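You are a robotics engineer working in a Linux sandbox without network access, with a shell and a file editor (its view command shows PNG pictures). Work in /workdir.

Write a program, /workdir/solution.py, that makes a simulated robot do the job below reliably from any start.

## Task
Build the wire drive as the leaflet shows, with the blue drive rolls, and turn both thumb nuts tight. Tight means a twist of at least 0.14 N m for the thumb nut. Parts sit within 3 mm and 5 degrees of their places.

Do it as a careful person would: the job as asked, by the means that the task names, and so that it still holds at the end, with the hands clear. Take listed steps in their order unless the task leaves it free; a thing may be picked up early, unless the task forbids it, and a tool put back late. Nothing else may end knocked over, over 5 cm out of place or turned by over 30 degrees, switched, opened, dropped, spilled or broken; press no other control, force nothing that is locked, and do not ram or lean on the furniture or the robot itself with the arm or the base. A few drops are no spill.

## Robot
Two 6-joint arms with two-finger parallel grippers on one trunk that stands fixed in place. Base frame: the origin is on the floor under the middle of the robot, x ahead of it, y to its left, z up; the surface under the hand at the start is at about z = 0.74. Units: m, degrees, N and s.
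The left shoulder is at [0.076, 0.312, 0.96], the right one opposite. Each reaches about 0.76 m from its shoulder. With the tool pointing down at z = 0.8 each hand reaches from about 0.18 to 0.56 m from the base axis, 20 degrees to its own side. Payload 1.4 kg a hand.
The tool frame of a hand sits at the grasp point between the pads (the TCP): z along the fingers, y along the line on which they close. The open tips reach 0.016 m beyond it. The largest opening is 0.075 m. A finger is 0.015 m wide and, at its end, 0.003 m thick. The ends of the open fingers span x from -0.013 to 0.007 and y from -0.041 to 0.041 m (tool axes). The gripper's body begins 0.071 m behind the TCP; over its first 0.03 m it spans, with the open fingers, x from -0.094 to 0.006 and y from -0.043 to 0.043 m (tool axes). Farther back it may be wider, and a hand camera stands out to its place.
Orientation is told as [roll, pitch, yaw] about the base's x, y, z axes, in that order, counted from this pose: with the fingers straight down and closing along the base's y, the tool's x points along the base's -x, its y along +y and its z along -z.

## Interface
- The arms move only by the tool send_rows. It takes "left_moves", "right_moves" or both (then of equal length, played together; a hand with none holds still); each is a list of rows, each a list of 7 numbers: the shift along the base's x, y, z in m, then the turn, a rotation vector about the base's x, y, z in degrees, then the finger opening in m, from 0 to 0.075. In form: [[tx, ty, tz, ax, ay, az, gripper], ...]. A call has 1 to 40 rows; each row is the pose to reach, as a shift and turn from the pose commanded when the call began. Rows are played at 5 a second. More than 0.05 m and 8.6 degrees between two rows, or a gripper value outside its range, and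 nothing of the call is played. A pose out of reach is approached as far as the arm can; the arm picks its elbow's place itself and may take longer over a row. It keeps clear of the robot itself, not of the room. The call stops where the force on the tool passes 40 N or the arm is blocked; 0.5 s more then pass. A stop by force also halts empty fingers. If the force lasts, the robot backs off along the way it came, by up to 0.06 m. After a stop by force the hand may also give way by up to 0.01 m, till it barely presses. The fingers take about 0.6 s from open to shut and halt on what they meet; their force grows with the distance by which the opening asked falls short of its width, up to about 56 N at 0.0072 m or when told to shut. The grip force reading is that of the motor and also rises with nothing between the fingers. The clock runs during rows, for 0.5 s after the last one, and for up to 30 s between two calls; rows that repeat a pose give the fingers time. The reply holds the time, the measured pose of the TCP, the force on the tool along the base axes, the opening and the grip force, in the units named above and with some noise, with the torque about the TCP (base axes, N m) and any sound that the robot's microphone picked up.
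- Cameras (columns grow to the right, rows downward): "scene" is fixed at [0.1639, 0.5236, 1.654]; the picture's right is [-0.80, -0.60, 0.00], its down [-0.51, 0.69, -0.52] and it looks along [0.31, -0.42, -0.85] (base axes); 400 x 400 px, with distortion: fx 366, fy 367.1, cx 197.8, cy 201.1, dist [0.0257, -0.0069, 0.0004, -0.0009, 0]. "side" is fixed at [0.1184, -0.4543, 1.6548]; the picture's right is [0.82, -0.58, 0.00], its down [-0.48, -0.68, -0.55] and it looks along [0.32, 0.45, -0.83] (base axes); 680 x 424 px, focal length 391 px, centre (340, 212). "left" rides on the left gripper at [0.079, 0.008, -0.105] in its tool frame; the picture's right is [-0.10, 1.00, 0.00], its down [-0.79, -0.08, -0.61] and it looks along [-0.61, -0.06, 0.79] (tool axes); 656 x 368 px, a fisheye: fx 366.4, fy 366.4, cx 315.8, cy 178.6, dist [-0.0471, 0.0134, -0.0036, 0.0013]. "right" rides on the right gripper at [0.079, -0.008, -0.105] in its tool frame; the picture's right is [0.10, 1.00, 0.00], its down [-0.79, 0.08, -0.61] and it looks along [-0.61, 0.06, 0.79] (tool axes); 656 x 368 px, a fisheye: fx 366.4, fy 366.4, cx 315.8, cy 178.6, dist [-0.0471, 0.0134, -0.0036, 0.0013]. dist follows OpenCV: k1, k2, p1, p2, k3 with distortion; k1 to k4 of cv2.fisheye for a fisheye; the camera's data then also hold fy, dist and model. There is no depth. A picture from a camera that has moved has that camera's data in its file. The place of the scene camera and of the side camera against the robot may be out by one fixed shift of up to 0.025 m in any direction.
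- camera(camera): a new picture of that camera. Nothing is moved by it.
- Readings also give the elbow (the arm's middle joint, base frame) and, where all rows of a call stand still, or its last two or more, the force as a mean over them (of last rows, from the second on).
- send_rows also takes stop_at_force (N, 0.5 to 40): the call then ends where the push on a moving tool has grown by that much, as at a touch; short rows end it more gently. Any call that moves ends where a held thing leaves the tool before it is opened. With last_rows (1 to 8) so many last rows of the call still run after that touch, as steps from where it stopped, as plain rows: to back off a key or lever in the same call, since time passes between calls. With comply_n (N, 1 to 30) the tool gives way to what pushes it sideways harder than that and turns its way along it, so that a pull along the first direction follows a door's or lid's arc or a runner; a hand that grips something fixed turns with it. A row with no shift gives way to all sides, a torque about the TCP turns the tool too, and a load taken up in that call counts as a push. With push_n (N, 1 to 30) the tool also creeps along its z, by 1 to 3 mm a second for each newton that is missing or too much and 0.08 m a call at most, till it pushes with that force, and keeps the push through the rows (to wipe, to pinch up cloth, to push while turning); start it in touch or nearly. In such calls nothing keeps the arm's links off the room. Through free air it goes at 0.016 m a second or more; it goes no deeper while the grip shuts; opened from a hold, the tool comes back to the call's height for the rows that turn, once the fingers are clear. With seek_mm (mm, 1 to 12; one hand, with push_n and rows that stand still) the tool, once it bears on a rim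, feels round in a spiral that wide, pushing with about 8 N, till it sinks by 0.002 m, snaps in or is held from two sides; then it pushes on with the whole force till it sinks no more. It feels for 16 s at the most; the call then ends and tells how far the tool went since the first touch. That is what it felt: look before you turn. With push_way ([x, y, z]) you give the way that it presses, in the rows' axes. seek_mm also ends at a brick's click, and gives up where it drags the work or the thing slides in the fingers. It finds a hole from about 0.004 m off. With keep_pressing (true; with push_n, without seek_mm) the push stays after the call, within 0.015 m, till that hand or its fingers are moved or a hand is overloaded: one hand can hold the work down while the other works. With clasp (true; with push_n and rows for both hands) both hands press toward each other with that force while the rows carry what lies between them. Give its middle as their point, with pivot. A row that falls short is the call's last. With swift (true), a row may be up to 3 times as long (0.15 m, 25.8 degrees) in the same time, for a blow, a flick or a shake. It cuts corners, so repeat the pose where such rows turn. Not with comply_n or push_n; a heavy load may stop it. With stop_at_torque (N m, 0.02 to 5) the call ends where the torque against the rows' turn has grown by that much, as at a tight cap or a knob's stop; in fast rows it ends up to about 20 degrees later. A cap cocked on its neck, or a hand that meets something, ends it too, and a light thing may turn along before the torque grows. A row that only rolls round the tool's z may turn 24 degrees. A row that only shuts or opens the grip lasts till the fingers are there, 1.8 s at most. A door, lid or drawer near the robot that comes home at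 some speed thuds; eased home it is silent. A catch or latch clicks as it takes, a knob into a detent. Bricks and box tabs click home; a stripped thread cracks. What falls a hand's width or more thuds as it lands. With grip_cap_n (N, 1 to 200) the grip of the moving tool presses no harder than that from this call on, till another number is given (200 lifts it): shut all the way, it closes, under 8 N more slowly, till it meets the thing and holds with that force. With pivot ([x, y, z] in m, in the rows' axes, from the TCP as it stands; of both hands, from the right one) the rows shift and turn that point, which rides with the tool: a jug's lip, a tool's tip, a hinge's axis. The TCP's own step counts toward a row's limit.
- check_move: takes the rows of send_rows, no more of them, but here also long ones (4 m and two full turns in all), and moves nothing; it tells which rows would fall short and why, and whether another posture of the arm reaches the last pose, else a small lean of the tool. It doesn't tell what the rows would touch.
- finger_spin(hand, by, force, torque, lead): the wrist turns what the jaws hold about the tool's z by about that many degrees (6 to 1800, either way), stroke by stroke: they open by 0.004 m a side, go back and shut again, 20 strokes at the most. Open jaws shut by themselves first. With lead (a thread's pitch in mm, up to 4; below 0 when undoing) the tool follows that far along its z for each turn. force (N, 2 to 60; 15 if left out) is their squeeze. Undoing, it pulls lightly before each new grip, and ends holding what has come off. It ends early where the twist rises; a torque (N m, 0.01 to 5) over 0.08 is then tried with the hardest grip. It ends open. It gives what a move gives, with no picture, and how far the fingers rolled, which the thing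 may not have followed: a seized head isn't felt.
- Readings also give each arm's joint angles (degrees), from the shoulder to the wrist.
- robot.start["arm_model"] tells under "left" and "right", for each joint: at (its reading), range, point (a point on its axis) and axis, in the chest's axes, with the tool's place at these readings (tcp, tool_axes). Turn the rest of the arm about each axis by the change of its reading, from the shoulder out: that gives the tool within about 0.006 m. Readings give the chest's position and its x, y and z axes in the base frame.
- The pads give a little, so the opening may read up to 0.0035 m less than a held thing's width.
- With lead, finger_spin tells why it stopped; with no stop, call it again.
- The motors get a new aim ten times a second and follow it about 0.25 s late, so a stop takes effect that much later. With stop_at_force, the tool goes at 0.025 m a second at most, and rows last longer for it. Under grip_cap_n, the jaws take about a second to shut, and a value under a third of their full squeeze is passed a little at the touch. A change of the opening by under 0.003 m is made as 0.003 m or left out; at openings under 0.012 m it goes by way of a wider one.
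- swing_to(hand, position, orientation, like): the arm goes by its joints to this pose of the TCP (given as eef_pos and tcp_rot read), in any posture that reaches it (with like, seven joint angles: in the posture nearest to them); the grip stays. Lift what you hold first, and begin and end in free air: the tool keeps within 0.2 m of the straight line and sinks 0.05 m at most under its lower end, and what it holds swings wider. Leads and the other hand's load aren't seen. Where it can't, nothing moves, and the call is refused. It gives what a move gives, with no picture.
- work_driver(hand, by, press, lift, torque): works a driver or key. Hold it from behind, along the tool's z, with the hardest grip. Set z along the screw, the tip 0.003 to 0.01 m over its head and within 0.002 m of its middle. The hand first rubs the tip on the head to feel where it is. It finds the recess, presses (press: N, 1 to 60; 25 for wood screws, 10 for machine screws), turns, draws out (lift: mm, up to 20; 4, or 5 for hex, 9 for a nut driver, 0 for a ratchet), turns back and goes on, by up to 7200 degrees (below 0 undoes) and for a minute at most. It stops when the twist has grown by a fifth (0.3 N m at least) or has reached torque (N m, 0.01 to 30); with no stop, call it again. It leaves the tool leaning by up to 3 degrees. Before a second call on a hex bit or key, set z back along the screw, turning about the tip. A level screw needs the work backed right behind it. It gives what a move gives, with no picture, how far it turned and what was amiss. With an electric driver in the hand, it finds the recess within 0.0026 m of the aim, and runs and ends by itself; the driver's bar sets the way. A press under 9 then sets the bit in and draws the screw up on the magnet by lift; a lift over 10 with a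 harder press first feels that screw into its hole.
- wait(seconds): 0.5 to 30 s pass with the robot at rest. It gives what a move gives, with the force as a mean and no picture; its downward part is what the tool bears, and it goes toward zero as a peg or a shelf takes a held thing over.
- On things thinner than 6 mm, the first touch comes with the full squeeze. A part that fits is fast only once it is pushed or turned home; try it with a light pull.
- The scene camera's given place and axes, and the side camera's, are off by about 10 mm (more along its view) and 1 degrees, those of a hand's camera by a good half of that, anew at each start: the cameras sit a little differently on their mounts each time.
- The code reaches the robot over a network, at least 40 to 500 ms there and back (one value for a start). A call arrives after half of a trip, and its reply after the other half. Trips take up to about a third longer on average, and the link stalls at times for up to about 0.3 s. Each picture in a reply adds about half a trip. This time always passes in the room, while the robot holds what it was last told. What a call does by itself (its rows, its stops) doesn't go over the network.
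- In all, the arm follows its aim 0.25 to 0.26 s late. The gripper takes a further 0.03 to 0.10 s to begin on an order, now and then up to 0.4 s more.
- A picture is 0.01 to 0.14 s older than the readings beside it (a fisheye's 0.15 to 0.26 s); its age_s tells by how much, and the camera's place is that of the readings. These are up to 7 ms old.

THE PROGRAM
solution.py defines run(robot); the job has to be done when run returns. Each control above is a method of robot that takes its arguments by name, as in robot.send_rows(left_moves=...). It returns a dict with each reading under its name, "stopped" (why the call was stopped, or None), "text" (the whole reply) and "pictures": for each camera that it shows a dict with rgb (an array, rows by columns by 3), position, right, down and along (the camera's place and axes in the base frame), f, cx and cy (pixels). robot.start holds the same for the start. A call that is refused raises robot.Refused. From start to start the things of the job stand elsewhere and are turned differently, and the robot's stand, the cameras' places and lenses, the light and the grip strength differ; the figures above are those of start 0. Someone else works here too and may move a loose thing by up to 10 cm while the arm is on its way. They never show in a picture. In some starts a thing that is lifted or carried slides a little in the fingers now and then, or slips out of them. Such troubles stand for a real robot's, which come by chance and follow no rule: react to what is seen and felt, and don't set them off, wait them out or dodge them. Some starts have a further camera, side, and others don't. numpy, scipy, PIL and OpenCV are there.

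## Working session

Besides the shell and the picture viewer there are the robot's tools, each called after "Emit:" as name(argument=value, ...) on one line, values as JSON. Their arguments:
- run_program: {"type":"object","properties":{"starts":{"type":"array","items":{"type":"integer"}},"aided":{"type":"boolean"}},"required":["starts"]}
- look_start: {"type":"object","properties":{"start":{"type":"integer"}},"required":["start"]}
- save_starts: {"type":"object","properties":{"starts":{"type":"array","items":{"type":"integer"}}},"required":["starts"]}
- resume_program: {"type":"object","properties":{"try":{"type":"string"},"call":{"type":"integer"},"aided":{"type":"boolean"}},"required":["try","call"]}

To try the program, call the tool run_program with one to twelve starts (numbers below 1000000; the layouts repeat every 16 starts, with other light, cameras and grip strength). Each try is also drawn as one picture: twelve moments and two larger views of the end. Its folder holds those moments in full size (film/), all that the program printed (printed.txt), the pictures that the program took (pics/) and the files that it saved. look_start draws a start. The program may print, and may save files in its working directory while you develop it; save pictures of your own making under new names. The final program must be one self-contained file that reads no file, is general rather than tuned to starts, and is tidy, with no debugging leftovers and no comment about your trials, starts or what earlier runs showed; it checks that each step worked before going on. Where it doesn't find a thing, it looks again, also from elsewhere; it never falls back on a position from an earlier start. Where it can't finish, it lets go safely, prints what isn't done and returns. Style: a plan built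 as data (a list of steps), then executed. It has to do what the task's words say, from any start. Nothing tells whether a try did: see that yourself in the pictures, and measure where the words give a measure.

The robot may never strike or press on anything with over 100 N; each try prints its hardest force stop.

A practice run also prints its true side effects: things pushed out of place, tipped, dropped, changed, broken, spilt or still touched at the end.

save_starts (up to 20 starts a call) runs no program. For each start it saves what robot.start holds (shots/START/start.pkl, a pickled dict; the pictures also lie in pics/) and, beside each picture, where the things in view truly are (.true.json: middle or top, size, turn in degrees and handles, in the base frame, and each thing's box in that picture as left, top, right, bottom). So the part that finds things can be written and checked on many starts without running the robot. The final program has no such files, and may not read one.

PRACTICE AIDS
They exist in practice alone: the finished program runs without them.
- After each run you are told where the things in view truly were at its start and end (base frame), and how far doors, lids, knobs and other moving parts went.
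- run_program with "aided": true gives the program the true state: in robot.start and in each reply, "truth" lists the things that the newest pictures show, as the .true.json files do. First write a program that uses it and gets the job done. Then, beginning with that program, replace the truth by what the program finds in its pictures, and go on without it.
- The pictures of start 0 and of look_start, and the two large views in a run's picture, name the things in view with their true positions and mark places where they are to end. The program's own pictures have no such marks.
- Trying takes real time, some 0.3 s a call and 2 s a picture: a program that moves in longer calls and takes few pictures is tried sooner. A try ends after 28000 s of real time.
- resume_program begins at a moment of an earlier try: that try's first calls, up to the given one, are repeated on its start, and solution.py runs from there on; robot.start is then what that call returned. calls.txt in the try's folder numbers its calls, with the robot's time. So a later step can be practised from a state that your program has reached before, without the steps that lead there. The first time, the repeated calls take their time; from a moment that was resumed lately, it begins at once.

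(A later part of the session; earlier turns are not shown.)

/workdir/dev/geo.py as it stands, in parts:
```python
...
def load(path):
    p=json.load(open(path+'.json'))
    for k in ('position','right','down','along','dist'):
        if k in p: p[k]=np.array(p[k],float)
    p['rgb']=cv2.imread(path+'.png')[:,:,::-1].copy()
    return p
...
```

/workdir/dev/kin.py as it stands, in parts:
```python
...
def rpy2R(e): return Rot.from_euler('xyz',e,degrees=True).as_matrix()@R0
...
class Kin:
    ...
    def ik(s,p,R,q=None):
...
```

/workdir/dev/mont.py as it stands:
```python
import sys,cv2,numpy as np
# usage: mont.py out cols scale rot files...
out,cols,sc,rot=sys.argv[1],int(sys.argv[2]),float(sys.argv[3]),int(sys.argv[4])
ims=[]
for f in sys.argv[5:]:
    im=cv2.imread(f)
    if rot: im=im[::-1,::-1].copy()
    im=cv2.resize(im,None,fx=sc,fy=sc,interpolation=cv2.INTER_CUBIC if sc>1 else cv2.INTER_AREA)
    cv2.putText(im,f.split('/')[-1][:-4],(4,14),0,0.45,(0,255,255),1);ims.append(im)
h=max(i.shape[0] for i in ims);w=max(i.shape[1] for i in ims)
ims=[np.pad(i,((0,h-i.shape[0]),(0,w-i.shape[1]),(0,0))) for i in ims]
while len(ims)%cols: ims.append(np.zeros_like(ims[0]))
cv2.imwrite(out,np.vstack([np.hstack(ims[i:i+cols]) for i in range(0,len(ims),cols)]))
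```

```bash
cd /workdir; ls -la --time-style=full-iso runs/00[67]*/ 
```

```text
runs/006_start1/:
total 1404
drwxr-xr-x 4 agent agent    4096 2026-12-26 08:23:38.309358046 +0000 .
drwxr-xr-x 8 agent agent    4096 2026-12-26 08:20:45.485365808 +0000 ..
-rw-r--r-- 1 agent agent    2912 1970-01-01 00:00:00.000000000 +0000 calls.txt
drwxr-xr-x 2 agent agent    4096 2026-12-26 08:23:38.297358047 +0000 film
-rw-r--r-- 1 agent agent 1198649 1970-01-01 00:00:00.000000000 +0000 film.png
-rw-r--r-- 1 agent agent  196264 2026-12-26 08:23:28.569358484 +0000 log.pkl
drwxr-xr-x 2 agent agent    4096 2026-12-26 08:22:08.599813097 +0000 pics
-rw-r--r-- 1 agent agent   13399 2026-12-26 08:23:28.565358484 +0000 printed.txt
-rw-r--r-- 1 agent agent    1343 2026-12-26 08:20:44.333917008 +0000 solution.py

runs/006_start10/:
total 1300
drwxr-xr-x 4 agent agent    4096 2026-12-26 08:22:20.237361553 +0000 .
drwxr-xr-x 8 agent agent    4096 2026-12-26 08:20:45.485365808 +0000 ..
-rw-r--r-- 1 agent agent    2004 1970-01-01 00:00:00.000000000 +0000 calls.txt
drwxr-xr-x 2 agent agent    4096 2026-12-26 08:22:20.217361554 +0000 film
-rw-r--r-- 1 agent agent 1094606 1970-01-01 00:00:00.000000000 +0000 film.png
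-rw-r--r-- 1 agent agent  196476 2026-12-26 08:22:13.037361876 +0000 log.pkl
drwxr-xr-x 2 agent agent    4096 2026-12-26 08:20:46.084848956 +0000 pics
-rw-r--r-- 1 agent agent   11178 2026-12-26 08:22:13.033361876 +0000 printed.txt
-rw-r--r-- 1 agent agent    1343 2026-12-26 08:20:45.491201019 +0000 solution.py
```

```bash
cd /workdir; head -24 runs/006_start1/printed.txt | cut -c1-170; cat > /tmp/t.py <<'E'
import sys,pickle; sys.path.insert(0,'/workdir/dev')
from kin import *
np.set_printoptions(precision=2,suppress=True,linewidth=170,floatmode='fixed')
d=pickle.load(open('/workdir/shots/10/start.pkl','rb'));K=Kin(d,'left')
log=pickle.load(open('/workdir/runs/006_start10/log.pkl','rb'))
I=[0,1,3,4,5,6]
for tag,n,p,R,o in log[:70]:
    q=np.array(o['left_joint angles']);qc,_=K.ik(p,R,q);qm,_=K.ik(np.array(o['left_eef_pos']),rpy2R(o['left_tcp_rot']),q)
    print(tag,qc[I],(qm-qc)[I],((np.array(o['left_eef_pos'])-p)*1000).round(1))
E
python3 /tmp/t.py;  python3 dev/mont.py v/a.png 3 1 1 $(ls runs/006_start1/pics/*right.png | tail -n +2 | head -12)
```

```text
right cmd [ 0.36 -0.3   0.95] [  0. -30.  40.] err [ 0.1 -2.  -0.2] [0.2, -29.4, 39.1] None [0.0, 0.0, -0.1] 2.8
right cmd [ 0.36 -0.02  0.9 ] [  0. -45.  55.] err [-3.4 -4.1 -2.2] [0.2, -44.6, 54.9] None [-0.6, -1.7, -0.1] 6.2
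left cmd [0.4  0.07 0.85] [  0.   0. -35.] err [1.4 0.  3.3] [-0.1, -0.9, -35.0] None [-0.2, 0.7, -0.6] 11.1
left cmd [0.4  0.07 0.85] [  0.   0. -35.] err [ 1.4 -0.1  2.3] [-0.1, -0.3, -35.0] None [-0.8, 1.0, -0.8] 15.1
left cmd [0.4  0.07 0.85] [0. 0. 0.] err [-2.   0.3 -6.3] [0.5, 0.9, -0.7] None [1.2, -2.2, -0.9] 19.4
left cmd [0.4  0.07 0.85] [ 0.  0. 55.] err [-14.4  17.8  -8.2] [4.9, -0.6, 49.8] None [-0.9, 5.4, -0.5] 24.3
left cmd [0.4  0.07 0.85] [ 0.  0. 55.] err [-14.4  17.9  -8.2] [4.9, -0.6, 50.0] None [-1.3, 5.5, 0.0] 28.2
left cmd [0.4  0.07 0.85] [ 0.  0. 55.] err [-14.4  17.8  -8.3] [5.0, -0.6, 50.4] None [-0.3, 4.8, -0.3] 31.9
left cmd [0.4  0.07 0.85] [  0.   0. -80.] err [-0.8  1.8 -5.6] [-0.6, 0.9, -79.3] None [2.0, -0.5, -0.4] 39.3
left cmd [0.4  0.07 0.85] [   0.    0. -120.] err [ 0.5  1.7 -5.6] [-0.7, 0.8, -87.5] None [1.4, 0.1, -1.0] 42.2
right cmd [ 0.36 -0.15  0.95] [ -0. -48.  55.] err [ 1.1  0.9 -1.8] [0.0, -47.7, 54.9] None [0.1, 1.0, -0.8] 46.0
left cmd [0.42 0.05 0.82] [   0.    0. -120.] err [-0.3  2.8  3.1] [0.0, 0.1, -87.8] None [-1.3, 1.3, -0.1] 47.7
left cmd [0.42 0.05 0.82] [  0.   0. -35.] err [-3.2  0.1 -6.9] [0.6, 0.9, -4.0] None [1.0, -0.6, -0.5] 52.4
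left cmd [0.42 0.05 0.82] [ 0.  0. 55.] err [-0.4  1.6 -6.2] [0.9, -0.4, 86.4] None [1.1, -0.7, -0.6] 57.1
right cmd [ 0.36 -0.15  0.95] [ -0. -48.  55.] err [ 1.2  0.1 -1. ] [-0.1, -47.8, 54.8] None [0.9, 0.2, 0.4] 60.8
right cmd [ 0.36 -0.15  0.95] [ -0. -48.  55.] err [ 0.7  0.  -1.2] [-0.1, -47.8, 54.9] None [-0.1, 0.0, 0.5] 63.8
right cmd [ 0.36 -0.15  0.95] [ -0. -48.  55.] err [ 0.6  0.3 -1.3] [0.0, -47.8, 54.9] None [0.2, -0.7, 0.2] 66.9
right cmd [ 0.36 -0.15  0.95] [ -0. -48.  55.] err [ 0.6  0.2 -1.4] [0.0, -47.8, 54.9] None [0.5, -0.7, 1.0] 69.9
right cmd [ 0.3  -0.4   0.95] [  0. -10.   0.] err [ 0.2  1.2 -1.3] [0.0, -10.6, 0.5] None [-1.1, 0.5, -0.7] 74.1
left cmd [0.4 0.2 0.9] [  0. -20. -15.] err [ 0.  -0.9 -3. ] [-10.2, -16.4, 18.2] None [0.7, -1.4, -1.2] 77.7
left cmd [0.5  0.05 0.87] [  0. -20. -15.] err [0.4 0.1 3.6] [-11.5, -17.3, 18.0] None [-1.2, 1.2, 0.2] 80.5
left cmd [0.5   0.05  0.872] [  0. -20. -15.] err [0.1 0.4 2.1] [-11.4, -17.1, 18.0] None [-2.3, 1.2, -0.6] 87.6
left cmd [0.5   0.05  0.874] [  0. -20. -15.] err [0.1 0.5 2.1] [-11.3, -17.1, 18.0] None [-1.4, 1.2, -0.1] 88.7
left cmd [0.5   0.05  0.876] [  0. -20. -15.] err [0.1 0.3 1.4] [-11.3, -17.1, 18.0] None [-2.5, 1.3, -0.5] 89.9
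a [30.05 47.84 61.86 50.94 95.09 14.17] [-0.22 -0.76  0.35 -0.41 -0.36 -0.46] [1.60 0.50 4.90]
w [30.05 47.84 61.86 50.94 95.09 14.17] [-0.20 -0.73  0.30 -0.39 -0.35 -0.45] [1.60 0.30 4.90]
w [30.05 47.84 61.86 50.94 95.09 14.17] [-0.19 -0.69  0.22 -0.33 -0.35 -0.44] [1.70 0.20 5.00]
w [30.05 47.84 61.86 50.94 95.09 14.17] [-0.18 -0.68  0.19 -0.32 -0.35 -0.43] [1.70 0.10 5.00]
s2 [30.05 47.79 61.50 51.35 95.09 14.17] [-0.16 -0.64  0.49 -0.56 -0.37 -0.40] [1.20 0.10 3.30]
s2 [30.05 47.73 61.14 51.76 95.09 14.17] [-0.19 -0.56  0.60 -0.44 -0.35 -0.40] [0.30 0.90 2.00]
s2 [30.05 47.68 60.78 52.18 95.09 14.17] [-0.16 -0.63  0.98 -0.65 -0.36 -0.36] [-0.50  1.00  0.80]
s2 [30.05 47.63 60.40 52.60 95.09 14.17] [-0.17 -0.48  0.59 -0.29 -0.33 -0.46] [-0.30  1.20  1.30]
s2 [30.05 47.59 60.02 53.02 95.09 14.17] [-0.12 -0.44  0.60 -0.34 -0.31 -0.41] [-0.40  0.80  0.90]
s2 [30.05 47.55 59.64 53.45 95.09 14.17] [-0.13 -0.48  0.73 -0.44 -0.31 -0.42] [-0.50  0.90  0.60]
s2 [30.05 47.52 59.24 53.87 95.09 14.17] [-0.14 -0.40  0.92 -0.60 -0.34 -0.42] [-0.70  1.00 -0.90]
s2 [30.05 47.49 58.84 54.31 95.09 14.17] [-0.16 -0.46  1.19 -0.82 -0.35 -0.44] [-0.80  1.30 -1.60]
s2 [30.05 47.52 59.24 53.87 95.09 14.17] [-0.15 -0.41  0.61 -0.28 -0.34 -0.43] [-0.60  1.10  0.60]
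s2 [30.05 47.55 59.64 53.45 95.09 14.17] [-0.17 -0.41  0.19  0.14 -0.35 -0.45] [-0.40  1.20  2.40]
s2 [30.05 47.59 60.02 53.02 95.09 14.17] [-0.17 -0.41 -0.27  0.59 -0.35 -0.45] [-0.30  1.10  4.40]
s2 [30.05 47.63 60.40 52.60 95.09 14.17] [-0.15 -0.49 -0.53  0.62 -0.37 -0.45] [0.60 0.30 6.40]
s2 [30.05 47.68 60.78 52.18 95.09 14.17] [-0.12 -0.49 -0.94  0.84 -0.28 -0.35] [ 1.40 -0.20  8.30]
s2 [30.05 47.73 61.14 51.76 95.09 14.17] [-0.12 -0.53 -0.73  0.77 -0.34 -0.44] [0.90 0.00 7.70]
s2 [30.05 47.79 61.50 51.35 95.09 14.17] [-0.10 -0.58 -0.61  0.69 -0.33 -0.42] [ 0.70 -0.10  7.50]
s2 [30.05 47.84 61.86 50.94 95.09 14.17] [-0.07 -0.62 -0.42  0.55 -0.32 -0.39] [ 0.40 -0.30  7.00]
s2 [30.05 47.91 62.20 50.53 95.09 14.17] [-0.10 -0.65 -0.35  0.50 -0.33 -0.42] [0.50 0.00 6.90]
s2 [30.05 47.97 62.54 50.12 95.09 14.17] [-0.07 -0.71 -0.49  0.61 -0.30 -0.40] [ 0.70 -0.30  8.10]
s2 [30.05 48.04 62.87 49.72 95.09 14.17] [-0.05 -0.78 -0.59  0.68 -0.26 -0.39] [ 0.90 -0.60  9.10]
s2 [30.05 48.11 63.20 49.32 95.09 14.17] [-0.07 -0.68 -1.08  1.05 -0.37 -0.41] [ 1.40 -1.00 10.50]
s2 [30.05 48.19 63.52 48.92 95.09 14.17] [-0.07 -0.79 -0.81  0.79 -0.31 -0.33] [ 1.50 -0.90 10.20]
s2 [30.05 48.27 63.84 48.52 95.09 14.17] [-0.05 -0.82 -0.47  0.70 -0.29 -0.38] [ 0.50 -0.40  8.80]
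s2 [30.05 48.36 64.15 48.13 95.09 14.17] [-0.09 -0.83 -0.50  0.74 -0.27 -0.32] [ 0.70 -0.10  9.00]
s2 [30.05 48.44 64.45 47.74 95.09 14.17] [-0.04 -0.86 -0.45  0.63 -0.23 -0.28] [ 0.80 -0.60  9.10]
s2 [30.05 48.36 64.15 48.13 95.09 14.17] [-0.00 -0.68 -0.25  0.35 -0.27 -0.33] [ 0.50 -0.90  6.80]
s2 [30.05 48.27 63.84 48.52 95.09 14.17] [-0.02 -0.63  0.11 -0.07 -0.28 -0.35] [ 0.50 -0.70  4.80]
s2 [30.05 48.19 63.52 48.92 95.09 14.17] [-0.06 -0.57  0.44 -0.46 -0.29 -0.39] [ 0.60 -0.40  2.90]
s2 [30.05 48.11 63.20 49.32 95.09 14.17] [-0.08 -0.49  0.76 -0.54 -0.27 -0.38] [-0.40  0.50  0.70]
s2 [30.05 48.04 62.87 49.72 95.09 14.17] [-0.12 -0.43  0.96 -0.61 -0.33 -0.40] [-1.00  1.00 -0.80]
s2 [30.05 47.97 62.54 50.12 95.09 14.17] [-0.01 -0.44  1.00 -0.72 -0.27 -0.31] [-1.10  0.10 -0.80]
s2 [30.05 47.91 62.20 50.53 95.09 14.17] [-0.04 -0.37  0.97 -0.76 -0.28 -0.33] [-0.80  0.20 -1.20]
s2 [30.05 47.84 61.86 50.94 95.09 14.17] [-0.02 -0.25  0.95 -0.55 -0.25 -0.29] [-1.70  0.60 -2.30]
s0 [29.93 48.35 60.96 51.32 95.05 14.06] [ 0.05 -0.86  1.01 -0.73 -0.25 -0.28] [-0.80 -0.70  2.70]
s0 [29.81 48.86 60.05 51.71 95.02 13.95] [ 0.09 -0.72  0.43 -0.38 -0.18 -0.16] [ 0.00 -1.40  4.20]
s0 [29.70 49.38 59.11 52.11 94.98 13.85] [ 0.06 -0.77  0.50 -0.39 -0.16 -0.09] [ 0.00 -1.10  4.30]
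s0 [29.58 49.91 58.16 52.53 94.94 13.74] [ 0.18 -0.78  0.38 -0.26 -0.12  0.02] [-0.50 -2.00  4.90]
s0 [29.47 50.45 57.19 52.95 94.90 13.63] [ 0.25 -0.76  0.56 -0.44 -0.06  0.18] [-0.80 -2.50  4.00]
s0 [29.36 51.00 56.19 53.39 94.87 13.52] [ 0.32 -0.83  0.66 -0.56 -0.02  0.24] [-0.90 -3.10  4.20]
s0 [29.25 51.56 55.17 53.84 94.83 13.42] [ 0.31 -0.87  0.76 -0.65 -0.12  0.23] [-1.00 -3.30  4.10]
s0 [29.14 52.14 54.12 54.31 94.79 13.31] [ 0.46 -0.66  0.24 -0.20  0.00  0.38] [-1.40 -4.30  4.70]
s0 [29.25 51.56 55.17 53.84 94.83 13.42] [ 0.35 -0.19 -0.58  0.14 -0.03  0.28] [ 0.30 -4.20  4.50]
s0 [29.36 51.00 56.19 53.39 94.87 13.52] [ 0.24  0.48 -0.43  0.54 -0.10  0.18] [-2.20 -1.70 -2.40]
s0 [29.47 50.45 57.19 52.95 94.90 13.63] [ 0.16  0.95 -0.32  0.49 -0.05  0.15] [-2.70 -0.40 -6.90]
s0 [29.58 49.91 58.16 52.53 94.94 13.74] [ 0.12  1.16 -0.46  0.51 -0.12  0.03] [-2.40 -0.30 -8.00]
s0 [29.70 49.38 59.11 52.11 94.98 13.85] [ 0.01  1.22 -0.38  0.47 -0.18 -0.07] [-2.20  0.60 -8.80]
s0 [29.81 48.86 60.05 51.71 95.02 13.95] [-0.02  1.40 -0.77  0.66 -0.22 -0.19] [-1.50  0.50 -8.50]
s0 [29.93 48.35 60.96 51.32 95.05 14.06] [-0.08  1.34 -0.88  0.82 -0.24 -0.25] [-1.30  1.00 -7.50]
s0 [30.05 47.84 61.86 50.94 95.09 14.17] [-0.09  1.21 -0.43  0.50 -0.28 -0.36] [-1.70  1.30 -8.40]
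s0 [30.16 47.35 62.73 50.56 95.13 14.28] [-0.23  1.37 -0.76  0.65 -0.32 -0.49] [-0.60  2.00 -8.20]
s0 [30.28 46.86 63.60 50.20 95.17 14.40] [-0.27  1.25 -0.65  0.67 -0.31 -0.43] [-0.70  2.50 -7.70]
s0 [30.40 46.38 64.44 49.84 95.21 14.51] [-0.37  1.17 -0.53  0.60 -0.37 -0.62] [-0.50  3.30 -7.60]
s0 [30.52 45.91 65.28 49.49 95.25 14.62] [-0.23  0.91 -0.16  0.38 -0.40 -0.50] [-1.50  2.30 -7.10]
s0 [30.64 45.44 66.10 49.15 95.29 14.74] [-0.29  1.03 -0.47  0.66 -0.45 -0.55] [-1.20  2.60 -6.70]
s0 [30.76 44.98 66.90 48.81 95.33 14.85] [-0.35  1.02 -0.21  0.42 -0.47 -0.60] [-1.10  3.10 -7.70]
s0 [30.88 44.52 67.70 48.49 95.37 14.97] [-0.25  1.07 -0.47  0.63 -0.44 -0.50] [-1.30  2.20 -6.90]
s0 [31.01 44.07 68.48 48.17 95.41 15.08] [-0.25  1.07 -0.41  0.47 -0.42 -0.52] [-0.90  2.10 -7.10]
s0 [30.88 44.52 67.70 48.49 95.37 14.97] [-0.18  0.69  0.35  0.20 -0.42 -0.44] [-2.90  2.50 -7.60]
s0 [30.76 44.98 66.90 48.82 95.33 14.85] [-0.09  0.28  0.27 -0.03 -0.38 -0.32] [-1.50  0.80 -3.70]
s0 [30.64 45.44 66.10 49.15 95.29 14.74] [ 0.00 -0.29  0.52 -0.32 -0.36 -0.19] [-1.10 -0.40  0.00]
s0 [30.52 45.91 65.28 49.49 95.25 14.62] [ 0.07 -0.74  0.49 -0.34 -0.27 -0.08] [-0.50 -1.30  3.90]
s0 [30.40 46.38 64.44 49.84 95.21 14.51] [ 0.13 -0.73  0.62 -0.56 -0.19  0.06] [-0.40 -1.80  3.40]
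s0 [30.28 46.86 63.60 50.20 95.17 14.40] [ 0.13 -0.73  0.67 -0.61 -0.19  0.06] [-0.40 -1.80  3.20]
s0 [30.16 47.35 62.73 50.56 95.13 14.28] [ 0.20 -0.74  0.40 -0.33 -0.17  0.13] [-0.60 -2.40  4.40]
s0 [30.05 47.84 61.86 50.94 95.09 14.17] [ 0.32 -0.70  0.37 -0.32 -0.13  0.24] [-1.00 -3.30  4.30]
s1 [29.84 47.55 62.38 50.69 95.03 13.98] [ 0.29 -0.45 -0.12 -0.08 -0.11  0.30] [-0.10 -3.50  4.50]
s1 [29.64 47.26 62.90 50.45 94.96 13.79] [ 0.41 -0.20 -0.50  0.07 -0.04  0.52] [ 0.10 -4.80  4.20]
```

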